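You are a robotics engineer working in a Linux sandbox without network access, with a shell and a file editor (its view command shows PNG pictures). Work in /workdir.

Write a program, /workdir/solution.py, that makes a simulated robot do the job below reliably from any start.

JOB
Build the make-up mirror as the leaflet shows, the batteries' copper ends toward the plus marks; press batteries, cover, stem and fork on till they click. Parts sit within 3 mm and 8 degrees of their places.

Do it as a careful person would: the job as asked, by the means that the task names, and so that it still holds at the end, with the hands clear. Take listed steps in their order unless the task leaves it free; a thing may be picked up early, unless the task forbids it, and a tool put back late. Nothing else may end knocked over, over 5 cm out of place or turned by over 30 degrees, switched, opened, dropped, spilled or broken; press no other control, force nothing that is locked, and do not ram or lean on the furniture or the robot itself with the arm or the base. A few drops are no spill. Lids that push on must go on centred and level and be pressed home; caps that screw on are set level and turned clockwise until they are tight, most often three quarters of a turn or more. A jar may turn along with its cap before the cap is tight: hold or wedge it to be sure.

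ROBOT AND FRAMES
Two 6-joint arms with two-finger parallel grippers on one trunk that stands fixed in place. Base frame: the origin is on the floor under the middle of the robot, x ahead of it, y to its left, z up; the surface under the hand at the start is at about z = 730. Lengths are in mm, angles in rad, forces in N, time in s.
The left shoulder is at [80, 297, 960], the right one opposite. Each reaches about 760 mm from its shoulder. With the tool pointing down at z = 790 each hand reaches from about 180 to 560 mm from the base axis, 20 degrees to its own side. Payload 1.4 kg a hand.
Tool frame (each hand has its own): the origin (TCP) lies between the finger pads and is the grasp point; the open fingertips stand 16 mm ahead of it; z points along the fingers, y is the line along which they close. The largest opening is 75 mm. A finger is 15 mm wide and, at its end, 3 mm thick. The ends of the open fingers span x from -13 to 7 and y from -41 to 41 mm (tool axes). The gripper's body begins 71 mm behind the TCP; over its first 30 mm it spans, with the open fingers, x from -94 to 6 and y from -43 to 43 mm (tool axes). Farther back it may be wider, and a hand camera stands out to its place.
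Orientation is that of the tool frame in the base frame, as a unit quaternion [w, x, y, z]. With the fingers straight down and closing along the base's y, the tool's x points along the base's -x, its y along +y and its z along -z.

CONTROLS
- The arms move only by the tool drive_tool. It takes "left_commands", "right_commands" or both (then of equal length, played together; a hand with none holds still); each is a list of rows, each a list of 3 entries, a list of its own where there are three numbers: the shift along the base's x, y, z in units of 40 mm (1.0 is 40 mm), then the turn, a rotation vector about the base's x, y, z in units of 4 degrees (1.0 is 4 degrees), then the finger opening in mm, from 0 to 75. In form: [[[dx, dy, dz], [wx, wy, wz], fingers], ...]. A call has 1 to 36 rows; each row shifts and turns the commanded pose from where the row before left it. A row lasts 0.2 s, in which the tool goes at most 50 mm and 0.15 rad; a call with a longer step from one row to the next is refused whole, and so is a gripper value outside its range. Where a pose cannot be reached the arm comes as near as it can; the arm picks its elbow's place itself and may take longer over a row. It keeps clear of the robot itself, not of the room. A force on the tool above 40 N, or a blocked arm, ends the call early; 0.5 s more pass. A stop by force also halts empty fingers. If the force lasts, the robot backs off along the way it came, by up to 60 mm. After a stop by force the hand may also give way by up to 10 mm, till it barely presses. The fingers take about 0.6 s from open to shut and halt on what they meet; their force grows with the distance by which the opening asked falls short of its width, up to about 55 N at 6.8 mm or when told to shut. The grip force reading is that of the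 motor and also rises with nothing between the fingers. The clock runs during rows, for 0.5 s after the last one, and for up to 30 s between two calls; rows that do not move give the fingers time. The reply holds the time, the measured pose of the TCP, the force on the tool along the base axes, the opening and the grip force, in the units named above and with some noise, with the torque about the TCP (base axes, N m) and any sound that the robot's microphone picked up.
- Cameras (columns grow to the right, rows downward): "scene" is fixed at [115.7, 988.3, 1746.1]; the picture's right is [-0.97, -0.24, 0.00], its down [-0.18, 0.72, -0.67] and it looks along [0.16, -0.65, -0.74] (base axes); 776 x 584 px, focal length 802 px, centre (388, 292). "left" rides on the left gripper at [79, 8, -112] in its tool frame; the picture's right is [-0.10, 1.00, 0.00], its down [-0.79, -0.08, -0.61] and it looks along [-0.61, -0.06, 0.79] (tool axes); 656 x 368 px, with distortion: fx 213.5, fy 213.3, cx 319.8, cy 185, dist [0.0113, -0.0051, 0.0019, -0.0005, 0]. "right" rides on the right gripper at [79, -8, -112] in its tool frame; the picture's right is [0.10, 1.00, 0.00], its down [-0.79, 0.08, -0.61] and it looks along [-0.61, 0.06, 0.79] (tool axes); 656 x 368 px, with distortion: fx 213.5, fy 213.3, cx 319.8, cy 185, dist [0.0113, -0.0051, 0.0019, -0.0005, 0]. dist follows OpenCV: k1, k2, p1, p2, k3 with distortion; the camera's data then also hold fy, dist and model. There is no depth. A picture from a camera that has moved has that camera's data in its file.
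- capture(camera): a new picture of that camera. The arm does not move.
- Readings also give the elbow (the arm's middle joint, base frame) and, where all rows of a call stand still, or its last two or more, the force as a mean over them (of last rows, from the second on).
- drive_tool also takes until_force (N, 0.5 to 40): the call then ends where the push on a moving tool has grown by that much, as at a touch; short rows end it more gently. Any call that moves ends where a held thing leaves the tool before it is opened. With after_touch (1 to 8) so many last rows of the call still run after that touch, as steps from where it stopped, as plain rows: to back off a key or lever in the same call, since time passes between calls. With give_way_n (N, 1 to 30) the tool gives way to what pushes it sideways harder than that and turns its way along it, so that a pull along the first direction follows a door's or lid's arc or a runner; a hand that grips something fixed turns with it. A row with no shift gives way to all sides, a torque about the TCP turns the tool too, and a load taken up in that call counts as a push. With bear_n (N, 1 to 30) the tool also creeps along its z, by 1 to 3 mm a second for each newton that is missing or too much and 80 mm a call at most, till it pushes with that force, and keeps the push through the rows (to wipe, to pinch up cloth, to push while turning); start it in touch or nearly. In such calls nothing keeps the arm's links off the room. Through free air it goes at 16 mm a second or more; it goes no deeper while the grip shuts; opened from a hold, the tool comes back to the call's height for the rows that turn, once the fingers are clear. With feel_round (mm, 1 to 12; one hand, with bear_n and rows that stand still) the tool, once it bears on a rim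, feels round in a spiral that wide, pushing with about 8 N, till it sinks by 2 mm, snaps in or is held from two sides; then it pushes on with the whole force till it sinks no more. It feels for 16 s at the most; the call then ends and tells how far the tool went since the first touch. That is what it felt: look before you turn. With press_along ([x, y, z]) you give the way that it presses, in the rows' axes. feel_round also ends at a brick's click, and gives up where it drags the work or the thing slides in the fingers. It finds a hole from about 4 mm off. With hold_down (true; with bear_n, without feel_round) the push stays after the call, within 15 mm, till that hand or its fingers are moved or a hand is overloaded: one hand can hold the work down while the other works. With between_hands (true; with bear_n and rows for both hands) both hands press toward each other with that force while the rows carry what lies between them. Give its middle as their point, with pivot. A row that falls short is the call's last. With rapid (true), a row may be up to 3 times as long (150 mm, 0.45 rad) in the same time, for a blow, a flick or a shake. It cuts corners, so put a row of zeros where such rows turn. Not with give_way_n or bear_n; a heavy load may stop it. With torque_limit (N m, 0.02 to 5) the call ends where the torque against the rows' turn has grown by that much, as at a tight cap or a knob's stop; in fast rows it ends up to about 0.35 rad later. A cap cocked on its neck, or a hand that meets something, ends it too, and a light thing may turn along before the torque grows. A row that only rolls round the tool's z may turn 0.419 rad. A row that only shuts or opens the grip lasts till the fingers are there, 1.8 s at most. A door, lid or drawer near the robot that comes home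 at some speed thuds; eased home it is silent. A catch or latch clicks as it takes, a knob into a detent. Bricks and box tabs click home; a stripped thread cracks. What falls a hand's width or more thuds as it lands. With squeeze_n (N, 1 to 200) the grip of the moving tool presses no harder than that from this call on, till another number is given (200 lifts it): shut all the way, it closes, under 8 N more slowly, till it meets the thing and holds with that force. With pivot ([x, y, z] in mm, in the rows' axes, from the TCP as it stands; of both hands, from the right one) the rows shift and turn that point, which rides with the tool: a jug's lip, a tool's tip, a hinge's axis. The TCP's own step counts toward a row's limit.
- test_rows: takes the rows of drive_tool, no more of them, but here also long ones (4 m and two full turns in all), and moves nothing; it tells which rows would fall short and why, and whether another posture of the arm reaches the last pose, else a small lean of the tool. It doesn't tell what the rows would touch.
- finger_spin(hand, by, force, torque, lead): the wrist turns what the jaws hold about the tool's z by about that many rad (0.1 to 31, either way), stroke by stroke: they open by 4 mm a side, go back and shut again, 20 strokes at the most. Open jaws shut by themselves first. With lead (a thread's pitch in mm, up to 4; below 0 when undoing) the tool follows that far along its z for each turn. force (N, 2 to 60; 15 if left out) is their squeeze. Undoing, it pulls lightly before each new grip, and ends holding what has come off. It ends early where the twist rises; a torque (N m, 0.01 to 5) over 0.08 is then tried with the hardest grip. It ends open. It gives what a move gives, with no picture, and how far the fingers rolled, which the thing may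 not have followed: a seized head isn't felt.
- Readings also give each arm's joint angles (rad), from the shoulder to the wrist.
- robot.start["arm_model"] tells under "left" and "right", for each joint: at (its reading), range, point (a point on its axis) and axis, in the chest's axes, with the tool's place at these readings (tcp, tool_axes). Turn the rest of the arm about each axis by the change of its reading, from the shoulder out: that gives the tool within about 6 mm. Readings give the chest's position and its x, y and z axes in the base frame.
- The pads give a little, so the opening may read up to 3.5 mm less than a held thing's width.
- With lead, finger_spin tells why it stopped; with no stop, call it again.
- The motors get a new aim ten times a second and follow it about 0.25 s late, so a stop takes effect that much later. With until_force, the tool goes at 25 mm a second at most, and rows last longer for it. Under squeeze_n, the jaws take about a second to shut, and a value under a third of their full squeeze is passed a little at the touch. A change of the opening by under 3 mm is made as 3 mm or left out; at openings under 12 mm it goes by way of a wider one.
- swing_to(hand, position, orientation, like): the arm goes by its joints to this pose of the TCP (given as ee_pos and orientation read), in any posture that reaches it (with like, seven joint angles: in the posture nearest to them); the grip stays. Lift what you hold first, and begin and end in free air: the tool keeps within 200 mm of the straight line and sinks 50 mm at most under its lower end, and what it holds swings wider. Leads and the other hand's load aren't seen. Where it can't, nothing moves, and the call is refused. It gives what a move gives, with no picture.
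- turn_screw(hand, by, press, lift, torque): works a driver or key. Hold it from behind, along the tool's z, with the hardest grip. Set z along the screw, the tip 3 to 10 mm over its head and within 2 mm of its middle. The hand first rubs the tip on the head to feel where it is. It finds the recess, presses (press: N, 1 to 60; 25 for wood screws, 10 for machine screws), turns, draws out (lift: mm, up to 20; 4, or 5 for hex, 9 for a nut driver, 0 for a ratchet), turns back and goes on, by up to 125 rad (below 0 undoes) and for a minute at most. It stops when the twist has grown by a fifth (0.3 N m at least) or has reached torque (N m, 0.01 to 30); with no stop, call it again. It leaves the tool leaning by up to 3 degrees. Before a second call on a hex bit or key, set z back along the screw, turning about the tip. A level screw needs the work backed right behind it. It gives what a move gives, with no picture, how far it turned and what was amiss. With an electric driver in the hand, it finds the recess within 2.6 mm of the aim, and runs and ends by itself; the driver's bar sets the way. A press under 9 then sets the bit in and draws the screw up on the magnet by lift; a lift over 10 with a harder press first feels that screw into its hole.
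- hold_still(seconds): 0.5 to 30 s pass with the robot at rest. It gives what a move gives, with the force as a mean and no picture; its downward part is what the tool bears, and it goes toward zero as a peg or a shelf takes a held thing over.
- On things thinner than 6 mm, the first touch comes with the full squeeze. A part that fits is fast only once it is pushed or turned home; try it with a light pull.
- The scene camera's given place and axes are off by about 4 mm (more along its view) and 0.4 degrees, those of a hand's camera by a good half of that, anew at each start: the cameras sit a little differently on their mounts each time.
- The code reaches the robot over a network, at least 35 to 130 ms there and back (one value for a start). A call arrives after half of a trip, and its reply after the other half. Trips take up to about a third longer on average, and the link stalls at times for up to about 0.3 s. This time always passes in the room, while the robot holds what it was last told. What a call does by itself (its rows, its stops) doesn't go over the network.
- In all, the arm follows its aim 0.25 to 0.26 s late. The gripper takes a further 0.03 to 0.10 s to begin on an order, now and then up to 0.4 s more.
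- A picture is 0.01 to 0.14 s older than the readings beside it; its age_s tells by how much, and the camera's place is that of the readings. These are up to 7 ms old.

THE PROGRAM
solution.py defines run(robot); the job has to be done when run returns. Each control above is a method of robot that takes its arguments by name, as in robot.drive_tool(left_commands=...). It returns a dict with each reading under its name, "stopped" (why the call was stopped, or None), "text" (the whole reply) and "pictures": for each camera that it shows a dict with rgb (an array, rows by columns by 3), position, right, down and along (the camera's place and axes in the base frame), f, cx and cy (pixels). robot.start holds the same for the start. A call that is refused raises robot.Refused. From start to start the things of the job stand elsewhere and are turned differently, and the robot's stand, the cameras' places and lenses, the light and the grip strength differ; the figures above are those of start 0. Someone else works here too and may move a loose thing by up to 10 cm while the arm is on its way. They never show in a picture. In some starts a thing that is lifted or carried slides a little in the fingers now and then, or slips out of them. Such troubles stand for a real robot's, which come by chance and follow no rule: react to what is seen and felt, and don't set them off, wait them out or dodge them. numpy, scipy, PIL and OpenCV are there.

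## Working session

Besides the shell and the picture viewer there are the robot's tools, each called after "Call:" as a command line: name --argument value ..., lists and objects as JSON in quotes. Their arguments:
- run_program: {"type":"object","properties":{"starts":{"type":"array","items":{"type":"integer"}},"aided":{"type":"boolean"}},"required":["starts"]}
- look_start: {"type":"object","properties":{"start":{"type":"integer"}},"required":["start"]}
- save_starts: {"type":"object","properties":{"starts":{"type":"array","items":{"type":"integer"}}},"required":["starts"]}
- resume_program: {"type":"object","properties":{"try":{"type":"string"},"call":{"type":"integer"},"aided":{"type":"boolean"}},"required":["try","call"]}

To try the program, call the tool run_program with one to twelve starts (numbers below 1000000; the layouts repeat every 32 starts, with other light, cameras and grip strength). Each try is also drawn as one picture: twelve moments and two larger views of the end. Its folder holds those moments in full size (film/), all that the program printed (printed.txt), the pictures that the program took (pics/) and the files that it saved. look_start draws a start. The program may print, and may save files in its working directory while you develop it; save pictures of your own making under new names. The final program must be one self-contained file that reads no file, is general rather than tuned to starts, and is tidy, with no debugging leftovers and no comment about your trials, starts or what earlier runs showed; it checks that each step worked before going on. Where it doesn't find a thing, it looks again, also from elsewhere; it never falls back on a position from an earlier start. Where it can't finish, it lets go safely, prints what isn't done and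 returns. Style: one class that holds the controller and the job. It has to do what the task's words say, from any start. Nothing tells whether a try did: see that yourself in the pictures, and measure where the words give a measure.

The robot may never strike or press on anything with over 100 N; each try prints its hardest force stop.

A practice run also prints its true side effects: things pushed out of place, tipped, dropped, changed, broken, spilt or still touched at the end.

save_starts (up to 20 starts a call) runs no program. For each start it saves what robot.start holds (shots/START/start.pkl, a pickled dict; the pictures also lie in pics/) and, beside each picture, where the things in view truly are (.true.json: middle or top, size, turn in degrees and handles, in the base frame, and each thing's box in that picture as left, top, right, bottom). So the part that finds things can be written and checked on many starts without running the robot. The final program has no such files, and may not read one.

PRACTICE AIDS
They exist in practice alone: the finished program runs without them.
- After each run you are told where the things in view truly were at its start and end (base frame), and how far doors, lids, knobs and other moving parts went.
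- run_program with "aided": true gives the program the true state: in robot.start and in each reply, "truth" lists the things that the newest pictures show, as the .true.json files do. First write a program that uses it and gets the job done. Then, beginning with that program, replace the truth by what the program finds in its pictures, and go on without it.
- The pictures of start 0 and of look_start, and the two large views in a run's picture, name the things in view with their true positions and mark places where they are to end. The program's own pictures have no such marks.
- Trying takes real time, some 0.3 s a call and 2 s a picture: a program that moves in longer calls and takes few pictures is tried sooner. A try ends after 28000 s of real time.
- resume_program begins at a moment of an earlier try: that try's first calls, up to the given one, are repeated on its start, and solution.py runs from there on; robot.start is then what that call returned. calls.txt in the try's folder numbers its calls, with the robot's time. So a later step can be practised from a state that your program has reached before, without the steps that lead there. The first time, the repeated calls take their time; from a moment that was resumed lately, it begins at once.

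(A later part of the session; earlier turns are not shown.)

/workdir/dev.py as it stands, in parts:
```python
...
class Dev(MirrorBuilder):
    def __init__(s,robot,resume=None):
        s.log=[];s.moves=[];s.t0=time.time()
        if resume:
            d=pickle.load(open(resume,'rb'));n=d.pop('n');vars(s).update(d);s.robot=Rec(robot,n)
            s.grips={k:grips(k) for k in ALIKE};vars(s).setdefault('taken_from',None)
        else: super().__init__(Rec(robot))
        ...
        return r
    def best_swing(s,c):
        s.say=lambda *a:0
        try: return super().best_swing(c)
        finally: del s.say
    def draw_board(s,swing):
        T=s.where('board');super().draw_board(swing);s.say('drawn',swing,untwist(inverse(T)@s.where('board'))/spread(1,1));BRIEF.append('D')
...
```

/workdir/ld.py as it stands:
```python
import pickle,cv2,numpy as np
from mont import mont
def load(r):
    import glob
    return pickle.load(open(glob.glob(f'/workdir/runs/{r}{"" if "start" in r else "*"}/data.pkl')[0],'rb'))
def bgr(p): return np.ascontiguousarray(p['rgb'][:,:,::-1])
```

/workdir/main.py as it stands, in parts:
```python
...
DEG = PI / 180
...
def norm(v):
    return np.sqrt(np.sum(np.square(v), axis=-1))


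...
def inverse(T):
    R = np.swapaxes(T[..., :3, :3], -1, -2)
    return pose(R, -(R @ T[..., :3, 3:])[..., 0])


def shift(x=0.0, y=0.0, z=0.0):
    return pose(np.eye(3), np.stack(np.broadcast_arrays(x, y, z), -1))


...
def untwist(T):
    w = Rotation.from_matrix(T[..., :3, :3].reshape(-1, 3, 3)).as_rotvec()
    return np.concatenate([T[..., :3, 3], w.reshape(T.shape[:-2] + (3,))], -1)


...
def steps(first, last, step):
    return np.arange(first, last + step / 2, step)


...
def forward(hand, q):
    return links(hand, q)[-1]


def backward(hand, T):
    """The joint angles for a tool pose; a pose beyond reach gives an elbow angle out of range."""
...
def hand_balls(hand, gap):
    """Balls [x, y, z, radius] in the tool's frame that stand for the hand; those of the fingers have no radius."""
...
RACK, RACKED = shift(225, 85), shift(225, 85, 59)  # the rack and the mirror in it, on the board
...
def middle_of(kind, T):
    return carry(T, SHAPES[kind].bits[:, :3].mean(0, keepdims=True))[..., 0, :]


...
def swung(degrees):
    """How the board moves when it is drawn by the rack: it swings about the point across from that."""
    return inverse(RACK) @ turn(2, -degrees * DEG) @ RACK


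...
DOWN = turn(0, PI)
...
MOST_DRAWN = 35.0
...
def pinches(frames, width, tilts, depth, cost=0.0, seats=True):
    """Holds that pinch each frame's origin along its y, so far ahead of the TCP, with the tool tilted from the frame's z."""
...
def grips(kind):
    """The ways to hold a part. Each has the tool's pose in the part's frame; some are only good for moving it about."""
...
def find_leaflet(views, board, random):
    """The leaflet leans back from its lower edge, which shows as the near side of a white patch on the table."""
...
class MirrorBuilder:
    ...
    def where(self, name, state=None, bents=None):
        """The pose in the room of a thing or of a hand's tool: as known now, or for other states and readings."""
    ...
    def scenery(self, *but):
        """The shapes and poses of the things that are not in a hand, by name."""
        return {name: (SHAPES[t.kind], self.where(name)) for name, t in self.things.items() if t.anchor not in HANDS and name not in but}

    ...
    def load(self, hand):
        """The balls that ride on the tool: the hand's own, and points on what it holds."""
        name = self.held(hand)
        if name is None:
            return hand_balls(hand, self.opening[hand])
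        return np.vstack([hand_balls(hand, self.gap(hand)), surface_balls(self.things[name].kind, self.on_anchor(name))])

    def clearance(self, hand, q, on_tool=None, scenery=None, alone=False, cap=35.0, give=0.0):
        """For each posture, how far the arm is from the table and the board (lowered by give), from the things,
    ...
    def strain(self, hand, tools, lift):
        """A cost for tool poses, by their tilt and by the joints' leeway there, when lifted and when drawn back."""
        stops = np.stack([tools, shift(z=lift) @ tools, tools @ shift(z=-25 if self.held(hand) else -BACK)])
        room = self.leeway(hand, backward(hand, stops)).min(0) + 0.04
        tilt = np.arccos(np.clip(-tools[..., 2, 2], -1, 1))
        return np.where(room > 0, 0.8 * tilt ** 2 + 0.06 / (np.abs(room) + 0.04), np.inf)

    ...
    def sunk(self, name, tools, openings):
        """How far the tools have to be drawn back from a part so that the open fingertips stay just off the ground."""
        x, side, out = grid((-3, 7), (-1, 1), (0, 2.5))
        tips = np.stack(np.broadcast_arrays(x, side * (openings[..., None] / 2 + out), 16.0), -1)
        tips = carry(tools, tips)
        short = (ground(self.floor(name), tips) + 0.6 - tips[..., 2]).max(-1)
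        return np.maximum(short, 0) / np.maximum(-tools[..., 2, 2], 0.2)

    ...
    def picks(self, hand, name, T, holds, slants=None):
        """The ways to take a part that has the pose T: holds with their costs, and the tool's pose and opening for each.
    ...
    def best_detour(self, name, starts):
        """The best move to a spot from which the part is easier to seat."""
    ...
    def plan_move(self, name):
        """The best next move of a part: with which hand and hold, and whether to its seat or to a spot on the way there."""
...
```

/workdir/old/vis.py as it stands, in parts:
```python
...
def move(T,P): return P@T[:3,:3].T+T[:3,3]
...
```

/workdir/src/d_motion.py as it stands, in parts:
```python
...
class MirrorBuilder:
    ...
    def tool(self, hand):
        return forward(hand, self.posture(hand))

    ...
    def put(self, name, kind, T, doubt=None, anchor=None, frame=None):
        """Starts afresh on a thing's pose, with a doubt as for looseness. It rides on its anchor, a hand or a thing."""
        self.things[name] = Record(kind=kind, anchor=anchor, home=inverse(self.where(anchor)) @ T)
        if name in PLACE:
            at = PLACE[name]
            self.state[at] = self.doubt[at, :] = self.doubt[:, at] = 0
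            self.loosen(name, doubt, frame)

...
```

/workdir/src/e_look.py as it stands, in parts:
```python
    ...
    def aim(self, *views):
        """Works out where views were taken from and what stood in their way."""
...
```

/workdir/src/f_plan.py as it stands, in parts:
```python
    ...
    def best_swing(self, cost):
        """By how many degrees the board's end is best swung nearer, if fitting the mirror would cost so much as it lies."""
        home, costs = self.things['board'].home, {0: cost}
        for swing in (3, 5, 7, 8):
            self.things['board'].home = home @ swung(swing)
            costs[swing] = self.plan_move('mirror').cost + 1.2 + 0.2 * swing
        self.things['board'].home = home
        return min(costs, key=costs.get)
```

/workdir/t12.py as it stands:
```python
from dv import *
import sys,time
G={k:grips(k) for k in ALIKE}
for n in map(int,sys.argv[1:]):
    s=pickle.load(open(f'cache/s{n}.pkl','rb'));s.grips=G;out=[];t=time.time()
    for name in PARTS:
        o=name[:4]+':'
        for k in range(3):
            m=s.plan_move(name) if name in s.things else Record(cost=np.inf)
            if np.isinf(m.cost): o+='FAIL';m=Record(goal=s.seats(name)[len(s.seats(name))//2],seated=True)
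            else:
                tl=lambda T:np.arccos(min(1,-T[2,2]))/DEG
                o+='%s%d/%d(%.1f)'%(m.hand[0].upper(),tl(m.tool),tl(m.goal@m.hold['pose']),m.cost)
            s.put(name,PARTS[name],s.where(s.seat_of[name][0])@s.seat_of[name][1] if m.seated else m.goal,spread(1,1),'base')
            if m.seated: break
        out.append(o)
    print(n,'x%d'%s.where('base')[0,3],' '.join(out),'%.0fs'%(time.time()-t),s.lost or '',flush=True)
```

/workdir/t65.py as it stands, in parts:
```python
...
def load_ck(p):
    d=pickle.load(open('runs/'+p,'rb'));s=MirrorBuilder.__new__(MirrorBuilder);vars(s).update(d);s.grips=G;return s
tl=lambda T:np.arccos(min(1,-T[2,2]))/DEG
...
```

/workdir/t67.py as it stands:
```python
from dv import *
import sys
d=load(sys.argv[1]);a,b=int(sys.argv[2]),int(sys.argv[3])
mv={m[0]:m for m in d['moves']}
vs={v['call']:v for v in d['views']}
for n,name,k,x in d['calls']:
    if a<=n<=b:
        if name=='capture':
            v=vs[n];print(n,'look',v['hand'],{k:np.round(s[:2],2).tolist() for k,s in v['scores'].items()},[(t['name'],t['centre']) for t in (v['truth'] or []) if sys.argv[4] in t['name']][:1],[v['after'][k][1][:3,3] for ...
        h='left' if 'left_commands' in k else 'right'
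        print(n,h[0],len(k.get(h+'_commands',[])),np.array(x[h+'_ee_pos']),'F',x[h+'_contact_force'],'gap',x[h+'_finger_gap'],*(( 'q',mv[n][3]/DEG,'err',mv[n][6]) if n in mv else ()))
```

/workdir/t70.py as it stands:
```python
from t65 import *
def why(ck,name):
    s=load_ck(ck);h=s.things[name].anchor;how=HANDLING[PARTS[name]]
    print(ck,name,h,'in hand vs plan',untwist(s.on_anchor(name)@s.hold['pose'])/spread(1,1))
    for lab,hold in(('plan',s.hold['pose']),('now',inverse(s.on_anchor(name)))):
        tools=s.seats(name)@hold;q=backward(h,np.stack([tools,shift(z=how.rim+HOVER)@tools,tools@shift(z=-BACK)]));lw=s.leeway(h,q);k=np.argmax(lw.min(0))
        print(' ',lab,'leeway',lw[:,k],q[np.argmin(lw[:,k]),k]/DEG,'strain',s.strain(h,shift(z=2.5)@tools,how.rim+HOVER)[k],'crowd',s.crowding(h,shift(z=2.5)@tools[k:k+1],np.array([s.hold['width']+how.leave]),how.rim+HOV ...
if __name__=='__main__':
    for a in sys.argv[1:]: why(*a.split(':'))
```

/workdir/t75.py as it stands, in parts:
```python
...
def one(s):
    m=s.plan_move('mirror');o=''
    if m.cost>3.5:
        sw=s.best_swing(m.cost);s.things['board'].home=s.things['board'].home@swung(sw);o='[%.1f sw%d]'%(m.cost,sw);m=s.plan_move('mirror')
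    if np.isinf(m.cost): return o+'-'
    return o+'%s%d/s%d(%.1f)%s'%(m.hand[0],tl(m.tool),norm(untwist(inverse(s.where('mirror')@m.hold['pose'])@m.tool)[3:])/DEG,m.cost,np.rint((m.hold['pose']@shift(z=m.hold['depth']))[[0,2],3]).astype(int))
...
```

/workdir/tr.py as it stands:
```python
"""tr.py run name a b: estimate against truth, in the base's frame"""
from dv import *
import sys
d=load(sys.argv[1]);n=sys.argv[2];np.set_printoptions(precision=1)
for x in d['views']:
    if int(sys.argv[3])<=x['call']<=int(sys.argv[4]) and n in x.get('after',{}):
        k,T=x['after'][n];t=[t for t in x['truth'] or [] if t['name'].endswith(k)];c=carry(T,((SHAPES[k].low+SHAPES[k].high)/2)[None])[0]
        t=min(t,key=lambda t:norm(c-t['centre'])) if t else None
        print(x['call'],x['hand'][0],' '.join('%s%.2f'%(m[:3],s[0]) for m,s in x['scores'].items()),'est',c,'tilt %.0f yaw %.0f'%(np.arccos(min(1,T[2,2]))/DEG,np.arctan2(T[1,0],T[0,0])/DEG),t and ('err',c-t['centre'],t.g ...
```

```bash
cd /workdir && export OMP_NUM_THREADS=1 OPENBLAS_NUM_THREADS=1; cat > t82.py <<'E'
from t65 import *
import glob
for ck in sys.argv[2:]:
    s=load_ck(ck);name=sys.argv[1];kind=PARTS[name]
    print(ck,middle_of(kind,s.where(name)),'leaflet',s.where('leaflet')[:3,3])
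    for sl in(None,SLANTS[kind]):
        st=[s.picks(h,name,s.where(name),s.grips[kind],sl) for h in HANDS]
        print('  ',[(p.hand,len(p.holds),np.sort(p.holds['cost'])[:3].round(1)) for p in st],[round(float(s.best_detour(name,st).cost),1) for _ in range(3)] if any(len(p.holds) for p in st) else '')
    for h in HANDS:
        T=s.where(name)@s.grips[kind]['pose'];c=s.strain(h,T,8);ok=np.isfinite(c)&(T[:,2,2]<-.1)
        sc=s.scenery(name);print('  ',h,'reachable',ok.sum())
        for i in np.flatnonzero(ok)[np.argsort(c[ok])][:6]:
            q=backward(h,np.array([T[i],T[i]@shift(z=-15),T[i]@shift(z=-45)]));w=s.grips[kind]['width'][i]
            print('     w',w,'tilt %d strain %.1f'%(tl(T[i]),c[i]),(q[0]/DEG).round(),{n:round(float(r),1) for n in sc for r in [s.clearance(h,q,hand_balls(h,w+9),{n:sc[n]},True,9.,4.).min()] if r<3},'sunk',s.sunk(name,T[i],np.array(w+9)).round(1))
E
python t82.py stem 045_start180/ck_161.pkl 045_start180/ck_174.pkl 042_start148/ck_163.pkl
```

```text
045_start180/ck_161.pkl [691.84 -50.8  754.04] leaflet [916.47 112.13 731.75]
   [('left', 0, array([], dtype=float64)), ('right', 0, array([], dtype=float64))] 
   [('left', 0, array([], dtype=float64)), ('right', 0, array([], dtype=float64))] 
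   left reachable 50
     w 18.0 tilt 55 strain 1.0 [-31.  81.  42.   1.  -0. -51.] {'board': -2.9, 'base': -6.5, 'dish': 1.4, 'cover': -6.9, 'first battery': 2.3} sunk 13.4
     w 18.0 tilt 62 strain 1.1 [-32.  80.  51. -13.   6. -56.] {'board': -3.3, 'base': -9.9, 'dish': -12.4, 'cover': -12.6, 'first battery': -4.1} sunk 17.0
     w 18.0 tilt 62 strain 1.1 [-29.  81.  48. -11.  -9. -51.] {'board': -1.9, 'base': -9.7, 'dish': -1.6, 'cover': -1.8} sunk 14.1
     w 18.0 tilt 62 strain 1.1 [-33.  84.  44.  -9.   6. -56.] {'board': -2.8, 'base': -10.1, 'dish': -12.8, 'cover': -17.1, 'first battery': -6.7} sunk 15.8
     w 12.0 tilt 62 strain 1.1 [-19.  80.  46.  -1. -37. -33.] {'stand': -7.4, 'leaflet': -7.4, 'board': -17.4, 'base': -7.4, 'fittings': -7.4, 'rack': -7.4, 'mirror': -7.4, 'fork': -7.4, 'dish': -7.4, 'cover': -7.4, 'first battery': -7.4, 'second battery': -7.4} sunk 0.0
     w 18.0 tilt 58 strain 1.2 [-27.  85.  35.   3. -15. -45.] {'board': -0.8, 'base': -6.9} sunk 10.4
   right reachable 200
     w 18.0 tilt 40 strain 0.7 [23. 77. 43. 21.  8. 92.] {'board': -1.0, 'mirror': -0.6, 'dish': -1.8} sunk 7.4
     w 18.0 tilt 40 strain 0.7 [24. 78. 43. 20.  7. 91.] {'board': -1.6, 'base': 1.0, 'dish': -3.3} sunk 8.1
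     w 18.0 tilt 40 strain 0.7 [25. 78. 42. 20.  6. 90.] {'board': -2.1, 'base': 0.4, 'dish': -4.5} sunk 8.7
     w 18.0 tilt 41 strain 0.7 [ 23.  77.  43.  20. -12. -88.] {'board': -2.5, 'base': 2.0, 'dish': -5.0} sunk 9.5
     w 18.0 tilt 41 strain 0.7 [ 21.  77.  43.  20. -11. -87.] {'board': -2.0, 'base': 2.5, 'dish': -5.6} sunk 8.8
     w 18.0 tilt 49 strain 0.7 [ 17.  74.  59.  -2.   3. -84.] {'board': -1.4, 'base': -2.2, 'rack': -13.1, 'mirror': -8.0, 'dish': -7.6} sunk 9.3
045_start180/ck_174.pkl [690.3  -51.88 754.32] leaflet [916.61 112.58 731.75]
   [('left', 0, array([], dtype=float64)), ('right', 0, array([], dtype=float64))] 
   [('left', 0, array([], dtype=float64)), ('right', 1, array([5.3]))] [10.7, 11.1, 12.1]
   left reachable 48
     w 18.0 tilt 55 strain 1.0 [-31.  81.  42.   1.   1. -50.] {'board': -2.5, 'base': -6.9, 'dish': -2.0, 'cover': -10.4, 'first battery': 0.1} sunk 12.5
     w 18.0 tilt 61 strain 1.1 [-33.  80.  51. -13.   7. -56.] {'board': -2.9, 'base': -12.5, 'dish': -12.9, 'cover': -16.0, 'first battery': -6.7} sunk 15.8
     w 18.0 tilt 62 strain 1.1 [-29.  81.  48. -10.  -8. -51.] {'board': -1.6, 'base': -13.7, 'dish': -1.1, 'cover': -2.9} sunk 13.3
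     w 18.0 tilt 61 strain 1.1 [-33.  84.  43.  -9.   7. -56.] {'board': -2.5, 'base': -10.2, 'dish': -12.5, 'cover': -15.3, 'first battery': -7.2} sunk 15.0
     w 18.0 tilt 57 strain 1.1 [-28.  84.  36.   3. -14. -45.] {'board': -0.6, 'base': -10.9, 'cover': 2.3} sunk 9.7
     w 18.0 tilt 62 strain 1.2 [-30.  85.  40.  -6.  -8. -50.] {'board': -1.2, 'base': -14.4, 'dish': -2.9, 'cover': -0.5} sunk 12.4
   right reachable 209
     w 18.0 tilt 40 strain 0.6 [24. 76. 45. 19.  8. 91.] {'board': -1.3, 'base': 1.5, 'dish': -3.1} sunk 7.7
     w 18.0 tilt 40 strain 0.6 [25. 77. 45. 19.  7. 90.] {'board': -1.7, 'base': 1.1, 'dish': -4.9} sunk 8.3
     w 18.0 tilt 40 strain 0.6 [23. 76. 45. 19.  9. 92.] {'board': -0.9, 'base': 2.7, 'mirror': -3.2, 'dish': -2.1} sunk 7.2
     w 18.0 tilt 41 strain 0.6 [ 22.  76.  45.  18. -11. -88.] {'board': -2.0, 'base': 2.5, 'dish': -5.7} sunk 8.8
     w 18.0 tilt 41 strain 0.7 [ 21.  76.  45.  18. -10. -87.] {'board': -1.6, 'base': 2.9, 'mirror': 0.6, 'dish': -5.3} sunk 8.3
     w 18.0 tilt 41 strain 0.7 [ 20.  76.  45.  18.  -9. -86.] {'board': -1.2, 'rack': -5.8, 'mirror': -5.0, 'dish': -4.9} sunk 7.7
042_start148/ck_163.pkl [688.28 -49.43 754.77] leaflet [917.92 115.99 732.41]
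   [('left', 0, array([], dtype=float64)), ('right', 0, array([], dtype=float64))] 
   [('left', 0, array([], dtype=float64)), ('right', 7, array([6.1, 6.1, 6.2]))] [11.9, 13.2, 12.0]
   left reachable 48
     w 18.0 tilt 58 strain 1.0 [-32.  79.  49.  -6.   3. -53.] {'board': -2.2, 'base': -9.4, 'dish': -3.7, 'cover': -12.4, 'first battery': -2.0} sunk 12.9
     w 18.0 tilt 52 strain 1.0 [-30.  83.  36.   9.  -3. -48.] {'board': -1.5, 'base': -3.3, 'cover': -6.4} sunk 10.0
     w 18.0 tilt 59 strain 1.0 [-28.  81.  44.  -4. -12. -48.] {'board': -0.6, 'base': -10.8, 'cover': 1.1} sunk 10.3
     w 18.0 tilt 58 strain 1.0 [-32.  83.  41.  -2.   4. -53.] {'board': -1.9, 'base': -9.0, 'dish': -8.5, 'cover': -11.2, 'first battery': -1.5} sunk 12.2
     w 18.0 tilt 64 strain 1.1 [-30.  79.  53. -17.  -6. -54.] {'board': -1.4, 'base': -13.4, 'dish': -6.9, 'cover': -5.2} sunk 13.8
     w 18.0 tilt 64 strain 1.1 [-33.  80.  55. -19.   9. -59.] {'board': -2.4, 'base': -12.2, 'dish': -14.7, 'cover': -15.7, 'first battery': -7.2} sunk 16.3
   right reachable 201
     w 18.0 tilt 44 strain 0.6 [26. 75. 53.  9. -3. 89.] {'board': -0.2, 'base': -2.6, 'dish': -10.4} sunk 6.8
     w 18.0 tilt 44 strain 0.6 [ 19.  75.  52.   9.   1. -86.] {'board': -1.1, 'base': 0.4, 'rack': 2.1, 'mirror': -2.4, 'dish': -10.2} sunk 8.0
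     w 18.0 tilt 44 strain 0.6 [27. 75. 52.  9. -4. 88.] {'board': -0.6, 'base': -4.5, 'dish': -10.3} sunk 7.3
     w 18.0 tilt 44 strain 0.6 [ 18.  75.  52.   9.   2. -85.] {'board': -0.8, 'base': 0.8, 'rack': -6.1, 'mirror': -5.7, 'dish': -6.8} sunk 7.5
     w 18.0 tilt 44 strain 0.6 [ 17.  75.  51.  10.   3. -84.] {'board': -0.4, 'base': 1.5, 'rack': -12.6, 'mirror': -10.6, 'dish': 0.1} sunk 6.9
     w 18.0 tilt 44 strain 0.6 [25. 73. 55.  8.  7. 90.] {'board': -1.5, 'base': -1.7, 'dish': -9.1} sunk 8.6
```

View /workdir/runs/045_start180/film.png

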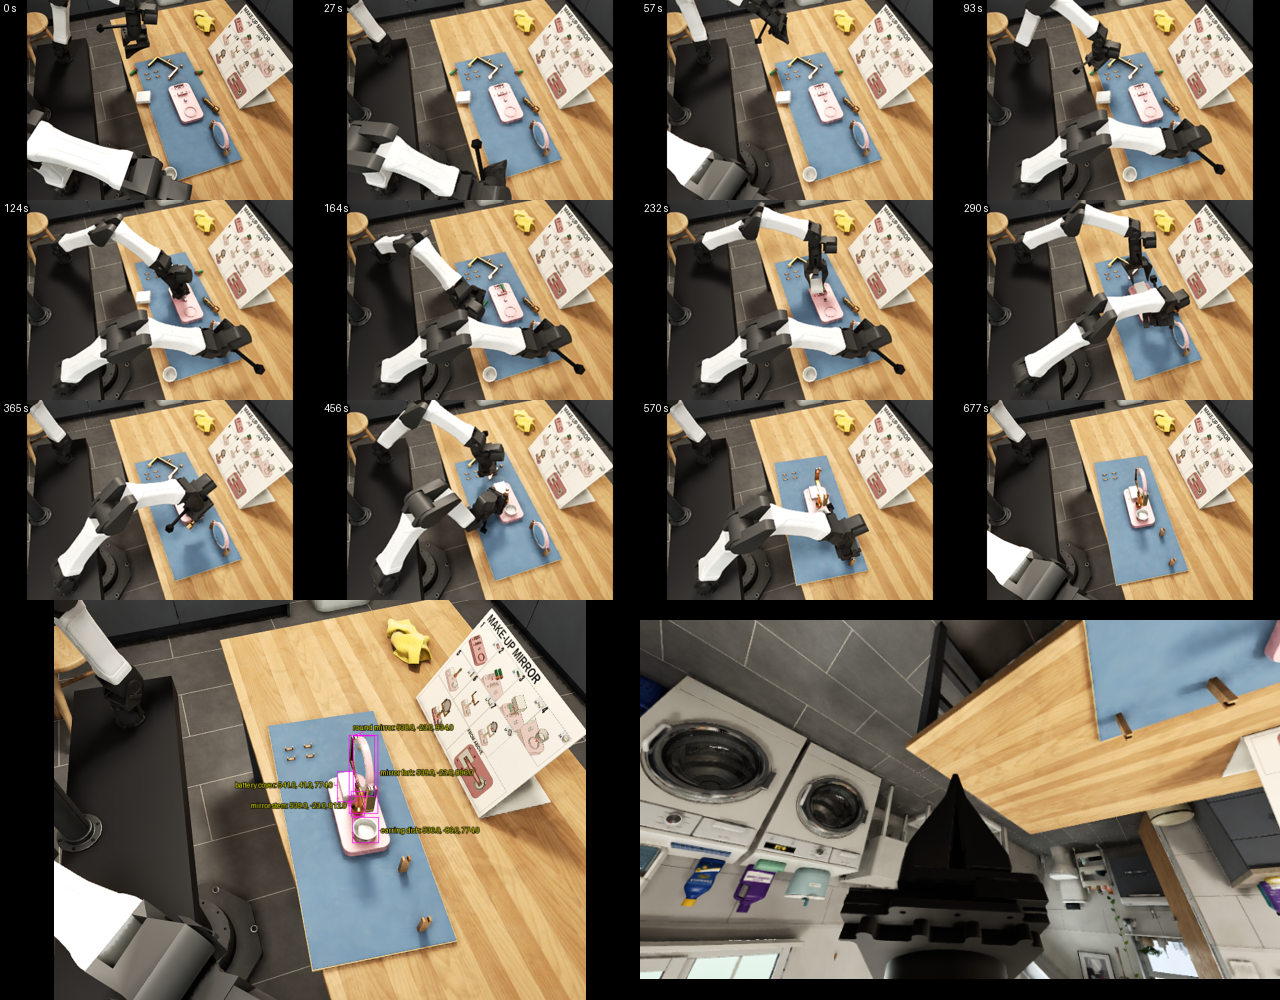

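```bash
cd /workdir && export OMP_NUM_THREADS=1 OPENBLAS_NUM_THREADS=1; cat > t83.py <<'E'
from t65 import *
import glob
for r in sorted(glob.glob('runs/04[0-5]*')):
    c=sorted(int(f.split('_')[-1][:-4]) for f in glob.glob(r+'/ck_*'))
    a,b=(load_ck(r[5:]+'/ck_%d.pkl'%k) for k in (c[0],c[-1]));print(r[5:],(b.where('leaflet')-a.where('leaflet'))[:3,3].round(),end='; ')
print()
s=load_ck('045_start180/ck_161.pkl');s.put('leaflet','leaflet',s.where('leaflet'));home=s.things['board'].home
for sw in(0,3,5,7,8):
    s.things['board'].home=home@swung(sw);m=s.plan_move('stem');print(sw,m.cost,[len(s.picks(h,'stem',s.where('stem'),s.grips['stem'],SLANTS['stem']).holds) for h in HANDS])
E
python t83.py
```

```text
040_start111 [ 2. -2.  0.]; 040_start112 [1. 3. 0.]; 040_start113 [ 0. -2.  0.]; 040_start115 [ 1. -0.  0.]; 041_start116 [-25. -56.   0.]; 041_start117 [ 0. -2.  0.]; 041_start118 [ 0. -0.  0.]; 041_start120 [-42. -48.   0.]; 042_start119 [ 0. -2.  0.]; 042_start121 [1. 1. 0.]; 042_start122 [-28. -40.   0.]; 042_start148 [-21. -46.   0.]; 043_start148 [-1.  2.  0.]; 044_start119 [0. 1. 0.]; 045_start123 [ 0. -0.  0.]; 045_start124 [-0.  1.  0.]; 045_start125 [2. 0. 0.]; 045_start180 [-26. -56.   0.]; 
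0 inf [0, 0]
3 inf [0, 0]
5 8.061159687084535 [0, 13]
7 7.53784945933873 [0, 22]
8 7.601076887150548 [0, 28]
```

```bash
cd /workdir && export OMP_NUM_THREADS=1 OPENBLAS_NUM_THREADS=1; ./ed <<'E'
@@ src/e_look.py
<<<<
        board = self.where('board')
        self.aim(*views)
        self.put('leaflet', 'leaflet', find_leaflet(views, board, self.random), anchor='board')
====
        self.board_was = self.where('board')
        self.aim(*views)
        self.put('leaflet', 'leaflet', find_leaflet(views, self.board_was, self.random))
>>>>
@@ src/d_motion.py
<<<<
        self.heard_click, self.finishing_tries, self.board_drawn = False, 0, False
====
        self.heard_click, self.finishing_tries = False, 0
        self.board_was, self.draws = None, 0
>>>>
@@ src/f_plan.py
<<<<
    def best_swing(self, cost):
        """By how many degrees the board's end is best swung nearer, if fitting the mirror would cost so much as it lies."""
====
    def board_gone(self):
        """How far the board's middle is from where it was found."""
        return norm((self.where('board') - self.board_was)[:2, 3])

    def best_swing(self, name, cost):
        """By how many degrees the board's end is best swung nearer, if moving a part would cost so much as it lies."""
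        racked = norm((self.where('mirror') - self.where('board') @ RACKED)[:3, 3]) < 8
        if cost < (3.5 if name == 'mirror' else 12.5) or not racked or self.draws > 2 or self.board_gone() > MOST_DRAWN - 6:
            return 0
>>>>
<<<<
self.plan_move('mirror').cost + 1.2
====
self.plan_move(name).cost + 1.2
>>>>
@@ src/g_hand.py
<<<<
        holds = pinches(shift(z=47) @ DOWN, 14, steps(-30, 30, 15), 6)
====
        self.draws += 1
        holds = pinches(shift(z=47) @ DOWN, 14, steps(-30, 30, 15), 6)
>>>>
<<<<
        on_board, self.board_drawn = inverse(start) @ self.tool(hand), True
====
        on_board = inverse(start) @ self.tool(hand)
>>>>
<<<<
            gone = untwist(inverse(start) @ self.where('board'))
            if gone[5] < -swing * DEG or norm(gone[:2]) > MOST_DRAWN:
====
            if untwist(inverse(start) @ self.where('board'))[5] < -swing * DEG or self.board_gone() > MOST_DRAWN:
>>>>
@@ src/h_job.py
[[[[         in_rack = not in_hand ...         if np.isinf(move.cost):
        swing = 0 if in_hand else self.best_swing(name, move.cost)
        if swing:
            return self.draw_board(swing)
]]]]
E
sed -i 's/def best_swing(s,c):/def best_swing(s,*c):/; s/super().best_swing(c)/super().best_swing(*c)/' dev.py
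python - <<'E'
import re
s=open('dev.py').read()
s=s.replace("vars(s).setdefault('taken_from',None)","vars(s).setdefault('taken_from',None);vars(s).setdefault('draws',0);vars(s).setdefault('board_was',s.where('board'));s.put('leaflet','leaflet',s.where('leaflet'))")
open('dev.py','w').write(s)
s=open('t65.py').read()
s=s.replace("s.grips=G;return s","s.grips=G;vars(s).setdefault('draws',0);vars(s).setdefault('board_was',s.where('board'));return s")
open('t65.py','w').write(s)
s=open('t75.py').read()
s=s.replace("s.best_swing(m.cost)","s.best_swing('mirror',m.cost)").replace("s.grips=G;","s.grips=G;s.draws=0;s.board_was=s.where('board');s.put('leaflet','leaflet',s.where('leaflet'));")
open('t75.py','w').write(s)
E
echo "045_start180/ck_161.pkl" > resume.txt; python t12.py $(seq 0 31) | cut -c1-230
```

```text
0 x422 firs:L10/0(2.8) seco:L0/0(1.0) cove:L15/16(0.7) dish:R9/10(0.3) stem:L11/20(5.1)L40/50(2.2) fork:L17/80(5.7) mirr:L42/42(2.4) 5s 
1 x448 firs:L1/0(1.0) seco:L0/0(0.9) cove:L0/0(0.6) dish:R2/10(0.2) stem:L41/50(2.8) fork:L5/10(6.0)L30/59(3.5) mirr:R24/24(1.6) 5s 
2 x370 firs:L1/0(2.6) seco:L19/24(2.4) cove:L3/0(1.8) dish:R0/0(0.3) stem:L51/40(2.2) fork:L27/70(4.5) mirr:R24/24(1.0) 2s 
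3 x412 firs:L11/11(1.6) seco:L0/0(1.4) cove:L0/0(0.3) dish:R0/0(0.3) stem:R12/21(5.1)L50/40(2.1) fork:L24/70(4.3) mirr:R36/36(2.0) 3s 
4 x481 firs:L0/0(0.9) seco:L0/0(1.1) cove:L2/0(0.3) dish:R20/20(0.5) stem:R26/13(5.7)L50/40(2.2) fork:L33/50(4.5)L10/10(1.2) mirr:R54/54(4.0) 3s 
5 x493 firs:L34/36(6.0)L11/11(1.3) seco:L10/0(4.2)L11/11(1.1) cove:L16/15(0.5) dish:R9/9(0.3) stem:R22/70(3.8) fork:L24/35(8.8)R8/80(3.8) mirr:R36/35(2.4) 8s 
6 x519 firs:L20/10(5.9)R12/15(1.9) seco:R38/47(9.2)R15/24(1.5) cove:L16/24(0.9) dish:R5/10(0.3) stem:R21/70(3.7) fork:L1/90(5.3) mirr:R30/30(3.1) 7s 
7 x479 firs:L11/12(2.3) seco:L12/0(5.2)L12/12(1.1) cove:L6/15(2.2)L8/8(0.5) dish:R10/10(0.3) stem:R43/50(3.2) fork:L27/70(4.0) mirr:R30/30(3.2) 6s 
8 x448 firs:L20/10(2.3) seco:L12/12(1.4) cove:L2/0(0.4) dish:L16/20(0.4) stem:L48/46(11.9)R50/40(3.3) fork:L33/59(6.3)L10/10(1.2) mirr:R48/48(3.2) 7s 
9 x420 firs:L20/3(5.0)R12/12(1.1) seco:R24/24(2.4) cove:R8/8(0.3) dish:R2/10(0.2) stem:L32/70(4.2) fork:L20/70(3.8) mirr:R18/18(1.2) 5s 
10 x465 firs:L30/0(6.8)L12/12(1.1) seco:L15/12(2.1) cove:L11/24(0.8) dish:R1/0(0.3) stem:R55/40(3.2) fork:L13/80(4.2) mirr:R30/30(1.7) 5s 
11 x388 firs:L24/24(2.7) seco:L2/0(1.1) cove:L8/8(3.0) dish:R14/40(1.1) stem:R10/15(5.4)L42/50(2.2) fork:L31/50(3.5) mirr:R24/24(0.9) 5s 
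12 x544 firs:R24/25(2.5) seco:L1/15(1.8) cove:L32/32(1.6) dish:FAIL stem:R31/23(6.7)R50/40(2.4) fork:R53/40(5.9)R30/30(1.8) mirr:R55/54(9.9) 4s {'dish'}
13 x458 firs:L0/0(1.1) seco:L23/24(1.8) cove:L24/24(0.7) dish:R2/10(0.3) stem:L52/40(2.2) fork:L31/50(3.9) mirr:R42/42(2.9) 2s 
14 x417 firs:L10/5(6.0)L0/0(0.9) seco:L0/0(1.8) cove:L1/0(0.3) dish:R1/0(0.2) stem:R18/31(5.8)L50/40(2.6) fork:L19/29(6.4)R30/60(3.5) mirr:R24/24(0.9) 6s 
15 x467 firs:L0/0(0.9) seco:L0/0(0.9) cove:L25/24(0.8) dish:R0/0(0.3) stem:L41/50(3.4) fork:L24/29(7.0)R30/59(3.6) mirr:R42/42(2.7) 5s 
16 x503 firs:R14/14(4.6)R11/11(1.2) seco:R10/9(1.1) cove:R33/47(2.7) dish:R9/9(0.3) stem:R41/50(2.4) fork:L22/69(4.1) mirr:R30/29(2.9) 4s 
17 x412 firs:L0/0(1.0) seco:L0/0(1.0) cove:L40/40(2.1) dish:R1/0(0.2) stem:R12/21(5.6)L43/50(2.9) fork:R40/50(5.2)R10/10(1.1) mirr:R18/18(0.8) 6s 
18 x513 firs:L10/20(3.9) seco:R10/15(1.5) cove:L18/16(0.7) dish:R9/10(0.3) stem:R21/70(3.8) fork:L12/80(4.0) mirr:R37/36(5.1) 6s 
19 x491 firs:L13/11(1.1) seco:L0/0(1.1) cove:L36/48(5.4) dish:R20/19(0.4) stem:R42/50(3.5) fork:L42/50(5.2)R19/19(1.3) mirr:R36/36(2.3) 3s 
20 x576 firs:L40/25(2.8) seco:L40/47(9.1)L23/15(2.0) cove:L7/16(1.0) dish:R2/20(0.9) stem:FAIL fork:L22/70(5.2) mirr:FAIL 6s 
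21 x496 firs:L42/51(7.7)R4/12(1.0) seco:L14/16(4.7)R12/12(1.1) cove:R8/8(0.4) dish:R0/0(0.3) stem:R11/1(5.9)R50/40(2.1) fork:R28/60(3.8) mirr:R24/24(2.0) 7s 
22 x412 firs:L0/0(0.7) seco:L0/0(1.3) cove:L5/7(0.7) dish:R1/0(0.3) stem:R4/3(4.8)L50/40(2.2) fork:L51/40(4.7)L10/10(1.2) mirr:R29/29(1.5) 4s 
23 x399 firs:L0/0(0.7) seco:L6/15(4.7)R8/0(0.7) cove:L0/0(0.3) dish:R0/0(0.2) stem:R53/40(3.3) fork:L18/80(4.3) mirr:R24/24(0.9) 6s 
24 x525 firs:L10/29(3.8) seco:L25/25(2.2) cove:L41/40(2.3) dish:R9/10(0.3) stem:R32/70(4.0) fork:L19/70(7.7) mirr:R67/66(12.2) 5s 
25 x484 firs:L26/28(5.8)L0/0(1.1) seco:L0/0(0.8) cove:L11/0(0.4) dish:R7/10(0.4) stem:R43/50(7.9)R20/70(3.8) fork:L27/70(4.0) mirr:R42/42(4.1) 8s 
26 x544 firs:L11/12(1.2) seco:L38/47(6.9)L3/12(1.1) cove:L0/0(0.4) dish:R46/60(9.3)L20/20(0.5) stem:L48/50(3.0) fork:L17/19(6.5)R30/60(3.5) mirr:R72/72(6.4) 7s 
27 x383 firs:L15/12(2.1) seco:L0/0(1.2) cove:L9/24(4.7)L0/0(0.2) dish:R22/40(1.0) stem:R54/40(4.1) fork:L10/19(6.2)L30/60(3.5) mirr:R24/24(0.8) 7s 
28 x460 firs:L10/10(2.2) seco:L15/12(3.1) cove:L4/16(0.5) dish:R0/0(0.3) stem:R21/70(3.8) fork:L45/50(4.6)L10/10(1.2) mirr:R42/42(2.4) 5s 
29 x395 firs:L1/0(0.9) seco:R26/28(4.8)L0/0(0.9) cove:L1/0(0.3) dish:R0/0(0.2) stem:L45/50(2.4) fork:L6/10(6.7)L20/70(4.0) mirr:R18/18(1.1) 6s 
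30 x410 firs:L1/0(0.9) seco:L3/0(1.5) cove:L32/39(2.1) dish:R0/0(0.3) stem:R41/50(2.7) fork:L26/69(4.0) mirr:R29/29(1.3) 3s 
31 x445 firs:L9/11(1.8) seco:L11/11(3.3) cove:L8/15(0.5) dish:R8/9(0.4) stem:L51/39(2.2) fork:L2/0(6.0)L29/59(3.5) mirr:L47/47(3.0) 4s 
```

Call:
resume_program --try "045_start180" --call 161 --aided true

```text
start 180: the program ran to its end; ended at 638 s after 168 calls; force stops 0; side effects: mirror head is still touched; picture: runs/046_start180/film.png
truly, at the start (base frame, mm): earring dish middle [418.0, -321.0, 749.0], turned 60.0 degrees; round mirror middle [656.0, -228.0, 799.0], turned -86.0 degrees; battery middle [371.0, 247.0, 742.0], turned 32.0 degrees; battery middle [704.0, 161.0, 744.0], turned -166.0 degrees; battery cover middle [389.0, 69.0, 750.0], turned 164.0 degrees; mirror stem middle [688.0, -47.0, 754.0], turned 32.0 degrees; mirror fork middle [534.0, 236.0, 751.0], turned -51.0 degrees; mirror base middle [576.0, -8.0, 758.0], turned -86.0 degrees; blue work board middle [556.0, -9.0, 766.0], turned -86.0 degrees
truly, at the end (base frame, mm): earring dish middle [537.0, -88.0, 774.0], turned -47.0 degrees; round mirror middle [584.0, -255.0, 858.0], turned -99.0 degrees; battery cover middle [541.0, 40.0, 774.0], turned -92.0 degrees; mirror stem middle [539.0, -24.0, 812.0], turned -90.0 degrees; mirror fork middle [539.0, -24.0, 896.0], turned 88.0 degrees; mirror base middle [539.0, -24.0, 758.0], turned -92.0 degrees; blue work board middle [519.0, -24.0, 766.0], turned -92.0 degrees
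Giving up: the mirror cannot be moved by either hand.
Not fitted: mirror.
~-+pPstem +Pfork D[328 mirror cannot be moved by either hand][329 mirror cannot be moved by either hand][329 mirror cannot be moved by either hand][329 mirror cannot be moved by either hand][329 mirror cannot be moved by either hand][329 mirror cannot be moved by either hand][329 mirror cannot be moved by either hand][329 mirror cannot be moved by either hand][329 mirror cannot be moved by either hand][329 mirror cannot be moved by either hand][329 mirror cannot be moved by either hand][329 mirror cannot be moved by either hand] real 669 cpu 28
```

```bash
cd /workdir; export OMP_NUM_THREADS=1 OPENBLAS_NUM_THREADS=1; cut -c1-170 runs/046_start180/log.txt | head -20; ls runs/046_start180 | grep ck_ | tr '\n' ' '; python t70.py 046_start180/ck_328.pkl:mirror; python t67.py 046_start180 316 332 'round mirror' | cut -c1-220; python tr.py 046_start180 mirror 316 330
```

```text
  167 spot stem True [690.1 -51.5 754.3]
  167 plan stem r w18 tilt 36 20 cost 11.7 spot
  177 upset stem [-4.4  4.6  0.4  4.9  4.7  0.1] 0.33
  177 plan stem r w18 tilt False 39 cost 5.6 spot
  185 plan stem r w18 tilt 21 70 cost 3.8 seat
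  207 peck False t1(0.6 0.6 21.5) (-0.4 0.3 13.1) j(-1.0 0.1 13.3) j(-1.0 0.0 13.3)
  214 peck True t2(0.1 0.5 20.2) (-1.6 -1.0 7.0) (-0.4 0.1 1.7)
   219 TEXT ['stopped in row 4 (right hand): the arm was blocked; the commanded pose is now the measured one']
  222 press False 5 0N[0.7 0.1 0. ]
  238 press True 6 23N[-2.5 -0.1 -5.9]
  240 stem DONE  t=468
  240 plan fork l w10 tilt 22 70 cost 5.2 seat
  249 upset fork [-0.   1.  -4.9 -0.4 -0.1 -0.6] 0.55
  261 peck True t0(0.4 0.5 22.8) (0.8 1.0 14.2) j(-1.8 -3.5 2.7) (-0.4 -0.9 2.3)
  281 press True 6 23N[-1.8 -0.6 -3.8]
  283 fork DONE  t=560
  318 drawn 8 [ 11.2 -37.9   0.    0.    0.   -6.3]
  318 plan mirror r w14 tilt 42 41 cost 3.6 seat
  326 upset mirror [ 3.1  0.4 -9.9  1.4 -8.3  1.5] 0.46
  328 upset mirror [ 3.8 -0.1 -3.1 -0.3 -5.3 -0.2] 0.63
ck_161.pkl ck_167.pkl ck_177.pkl ck_185.pkl ck_194.pkl ck_225.pkl ck_240.pkl ck_249.pkl ck_265.pkl ck_283.pkl ck_318.pkl ck_328.pkl ck_329.pkl 046_start180/ck_328.pkl mirror right in hand vs plan [ -3.24  -0.09   6.24  -0.01 -13.83  -1.62]
  plan leeway [0.01 0.01 0.09] [  14.23   49.09   53.81   63.11   39.8  -111.71] strain 1.0895797471972675 crowd [0.]
  now leeway [-0.06 -0.06  0.06] [  11.8    45.55   67.59   47.24   53.17 -115.83] strain inf crowd [0.06]
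316 look right {'board': [0.8, 67.0], 'mirror': [0.43, 417.9]} [('round mirror', [594.0, -252.0, 799.0])] [array([ 594.68, -253.39,  799.43])]
317 r 28 [ 658.5 -325.2  895.9] F [-5.3, 1.1, -0.8] gap 0.0 q [-2.58 55.28 46.45 44.39 10.21 38.53] err [-0.36  1.26  0.31]
318 look right {'board': [0.68, 105.95], 'base': [0.57, 187.16], 'mirror': [0.44, 304.77]} [('round mirror', [594.0, -252.0, 799.0])] [array([ 594.69, -252.82,  799.62])]
319 r 34 [ 581.  -306.   884.2] F [-2.3, 0.6, 0.1] gap 36.0 q [-17.05  65.18  43.52  72.64  42.89 -80.86] err [ 0.81 -0.37 -0.15]
320 look right {'board': [0.71, 138.0], 'base': [0.67, 139.46], 'mirror': [0.49, 244.81]} [('round mirror', [594.0, -252.0, 799.0])] [array([ 594.69, -252.52,  799.62])]
321 r 10 [ 588.  -276.3  852.9] F [0.2, 0.1, 1.0] gap 36.0 q [-13.88  65.61  49.6   63.52  42.84 -85.24] err [ 0.41 -0.39 -0.33]
322 look right {'board': [0.78, 123.0], 'base': [0.69, 154.35], 'mirror': [0.45, 276.74]} [('round mirror', [594.0, -252.0, 799.0])] [array([ 594.45, -252.59,  799.63])]
323 r 6 [ 590.1 -260.2  833. ] F [-1.5, 0.4, 0.6] gap 36.0 q [-12.06  66.78  51.94  58.96  42.77 -87.61] err [-1.18 -0.03 -2.72]
324 r 3 [ 591.4 -260.2  831.9] F [-1.2, -1.1, 1.4] gap 19.8
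325 r 9 [ 585.7 -260.4  873. ] F [-0.6, 0.7, -3.0] gap 14.0 q [-11.62  63.96  48.03  67.29  41.56 -86.69] err [-6.76  2.98 -5.16]
326 look right {'board': [0.73, 135.0], 'base': [0.76, 159.4], 'mirror': [0.46, 123.02]} [('round mirror', [587.0, -255.0, 820.0])] [array([ 588.62, -253.15,  828.36])]
327 r 3 [ 585.  -260.3  872.9] F [-2.2, 0.2, -3.8] gap 13.7
328 look right {'board': [0.77, 135.0], 'base': [0.77, 159.19], 'mirror': [0.63, 61.92]} [('round mirror', [586.0, -255.0, 820.0])] [array([ 587.18, -257.24,  825.88])]
329 r 8 [ 583.2 -258.3  911.8] F [0.2, 0.1, -2.7] gap 13.7 q [-11.6   62.81  41.46  75.76  41.68 -86.74] err [-0.99  0.57 -6.11]
316 r boa0.80 mir0.43 est [ 594.7 -253.4  799.4] tilt 0 yaw -92 ('err', array([ 0.7, -1.4,  0.4]), 0, -92.0) gap 0.0
318 r boa0.68 bas0.57 mir0.44 est [ 594.7 -252.8  799.6] tilt 0 yaw -92 ('err', array([ 0.7, -0.8,  0.6]), 0, -92.0) gap 0.0
320 r boa0.71 bas0.67 mir0.49 est [ 594.7 -252.5  799.6] tilt 0 yaw -92 ('err', array([ 0.7, -0.5,  0.6]), 0, -92.0) gap 36.0
322 r boa0.78 bas0.69 mir0.45 est [ 594.5 -252.6  799.6] tilt 0 yaw -92 ('err', array([ 0.5, -0.6,  0.6]), 0, -92.0) gap 36.0
326 r boa0.73 bas0.76 mir0.46 est [ 588.6 -253.1  828.4] tilt 10 yaw -98 ('err', array([1.6, 1.9, 8.4]), 13, -99.0) gap 14.0
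328 r boa0.77 bas0.77 mir0.63 est [ 587.2 -257.2  825.9] tilt 15 yaw -99 ('err', array([ 1.2, -2.2,  5.9]), 13, -99.0) gap 13.7
```

```bash
cd /workdir && export OMP_NUM_THREADS=1 OPENBLAS_NUM_THREADS=1; cat > t84.py <<'E'
"""mirror takes: slant at closing, gap, how far it slid"""
from dv import *
import glob
np.set_printoptions(precision=0)
for r in sorted(glob.glob('runs/03[4-9]*')+glob.glob('runs/04*')):
    try: d=load(r[5:])
    except Exception: continue
    C={c[0]:c for c in d['calls']};mv={m[0]:m for m in d['moves']};V=d['views']
    for n,(_,name,k,x) in C.items():
        if k.get('squeeze_n')==14 and n-1 in mv:
            h=mv[n-1][1];T=forward(h,mv[n-1][3]);a=[v for v in V if v['call']<n][-1];b=[v for v in V if v['call']>n][0]
            M=a['after']['board'][1]@RACKED;y=(inverse(M)@T)[:3,1];y*=np.sign(y[1]);t=[[t for t in v['truth'] or [] if t['name']=='round mirror'] for v in(a,b)]
            if not t[1] or t[0][0]['centre'][2]<790: continue
            print(r[5:],'tilt',int(np.arccos(-T[2,2])/DEG),'yaw %.0f pin %.0f'%(y[0]/DEG,y[2]/DEG),'tcp',(inverse(M)@T)[[0,2],3],'gap',x[h+'_finger_gap'],'F',x[h+'_finger_force'],'firm' if 'squeeze_n' in C[n+1][2] else 'loose','slid %.0f'%(b['reply'][h+'_ee_pos'][2]-x[h+'_ee_pos'][2]-t[1][0]['centre'][2]+799),'mtilt',t[1][0].get('tilt'))
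E
python t84.py
```

```text
035_start114 tilt 30 yaw 4 pin 4 tcp [29. 24.] gap 15.1 F 11.2 loose slid 6 mtilt 7
035_start140 tilt 30 yaw 4 pin 4 tcp [32. 23.] gap 15.3 F 12.5 loose slid 8 mtilt 7
035_start96 tilt 32 yaw -5 pin -0 tcp [-32.  34.] gap 15.2 F 11.4 loose slid 205 mtilt 6
035_start96 tilt 39 yaw -4 pin -3 tcp [33. 27.] gap 14.0 F 16.2 loose slid -6 mtilt 8
035_start96 tilt 42 yaw -5 pin -6 tcp [-49.  32.] gap 14.0 F 8.6 loose slid -12 mtilt 11
036_start100 tilt 47 yaw -1 pin 1 tcp [40. 14.] gap 14.1 F 10.8 loose slid 3 mtilt 1
036_start97 tilt 23 yaw -0 pin 1 tcp [-2. 38.] gap 14.1 F 10.4 loose slid 2 mtilt 0
036_start98 tilt 24 yaw 0 pin 0 tcp [27. 27.] gap 13.9 F 8.9 loose slid 2 mtilt 1
036_start99 tilt 30 yaw -0 pin -1 tcp [30. 26.] gap 13.9 F 9.3 loose slid 1 mtilt 1
037_start101 tilt 30 yaw 4 pin 4 tcp [31. 26.] gap 15.3 F 13.4 loose slid 39 mtilt 3
037_start103 tilt 31 yaw 8 pin 4 tcp [31. 22.] gap 17.8 F 11.9 loose slid 20 mtilt 13
037_start104 tilt 41 yaw 1 pin 1 tcp [35. 16.] gap 14.0 F 10.8 loose slid 24 mtilt 1
037_start104 tilt 48 yaw -0 pin -0 tcp [-33.  22.] gap 14.0 F 9.1 loose slid 2 mtilt 1
037_start105 tilt 23 yaw 0 pin 0 tcp [-14.  35.] gap 13.9 F 15.1 loose slid 1 mtilt 1
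038_start106 tilt 30 yaw 0 pin -0 tcp [20. 33.] gap 13.9 F 10.0 firm slid 1 mtilt 1
038_start107 tilt 24 yaw 0 pin 0 tcp [ 2. 39.] gap 14.0 F 11.0 firm slid 4 mtilt 1
038_start109 tilt 42 yaw -0 pin 0 tcp [24. 28.] gap 14.0 F 11.1 firm slid 1 mtilt 0
038_start110 tilt 23 yaw -0 pin -0 tcp [ 2. 38.] gap 14.1 F 9.9 firm slid 2 mtilt 2
040_start111 tilt 41 yaw -0 pin -0 tcp [24. 28.] gap 13.9 F 10.5 firm slid 2 mtilt 1
040_start112 tilt 30 yaw 4 pin 3 tcp [-12.  36.] gap 15.4 F 11.5 loose slid 3 mtilt 6
040_start113 tilt 19 yaw 0 pin -0 tcp [13. 35.] gap 13.8 F 10.3 firm slid 2 mtilt 1
040_start115 tilt 35 yaw -0 pin 0 tcp [21. 31.] gap 13.8 F 10.1 firm slid 1 mtilt 1
041_start116 tilt 43 yaw 7 pin 7 tcp [26. 26.] gap 17.7 F 11.4 loose slid 2 mtilt 7
041_start116 tilt 49 yaw 7 pin 2 tcp [ 6. 35.] gap 14.2 F 10.0 firm slid 4 mtilt 8Traceback (most recent call last):
  File "/workdir/t84.py", line 11, in <module>
    h=mv[n-1][1];T=forward(h,mv[n-1][3]);a=[v for v in V if v['call']<n][-1];b=[v for v in V if v['call']>n][0]
                                                                               ~~~~~~~~~~~~~~~~~~~~~~~~~~~~~^^^
IndexError: list index out of range
```

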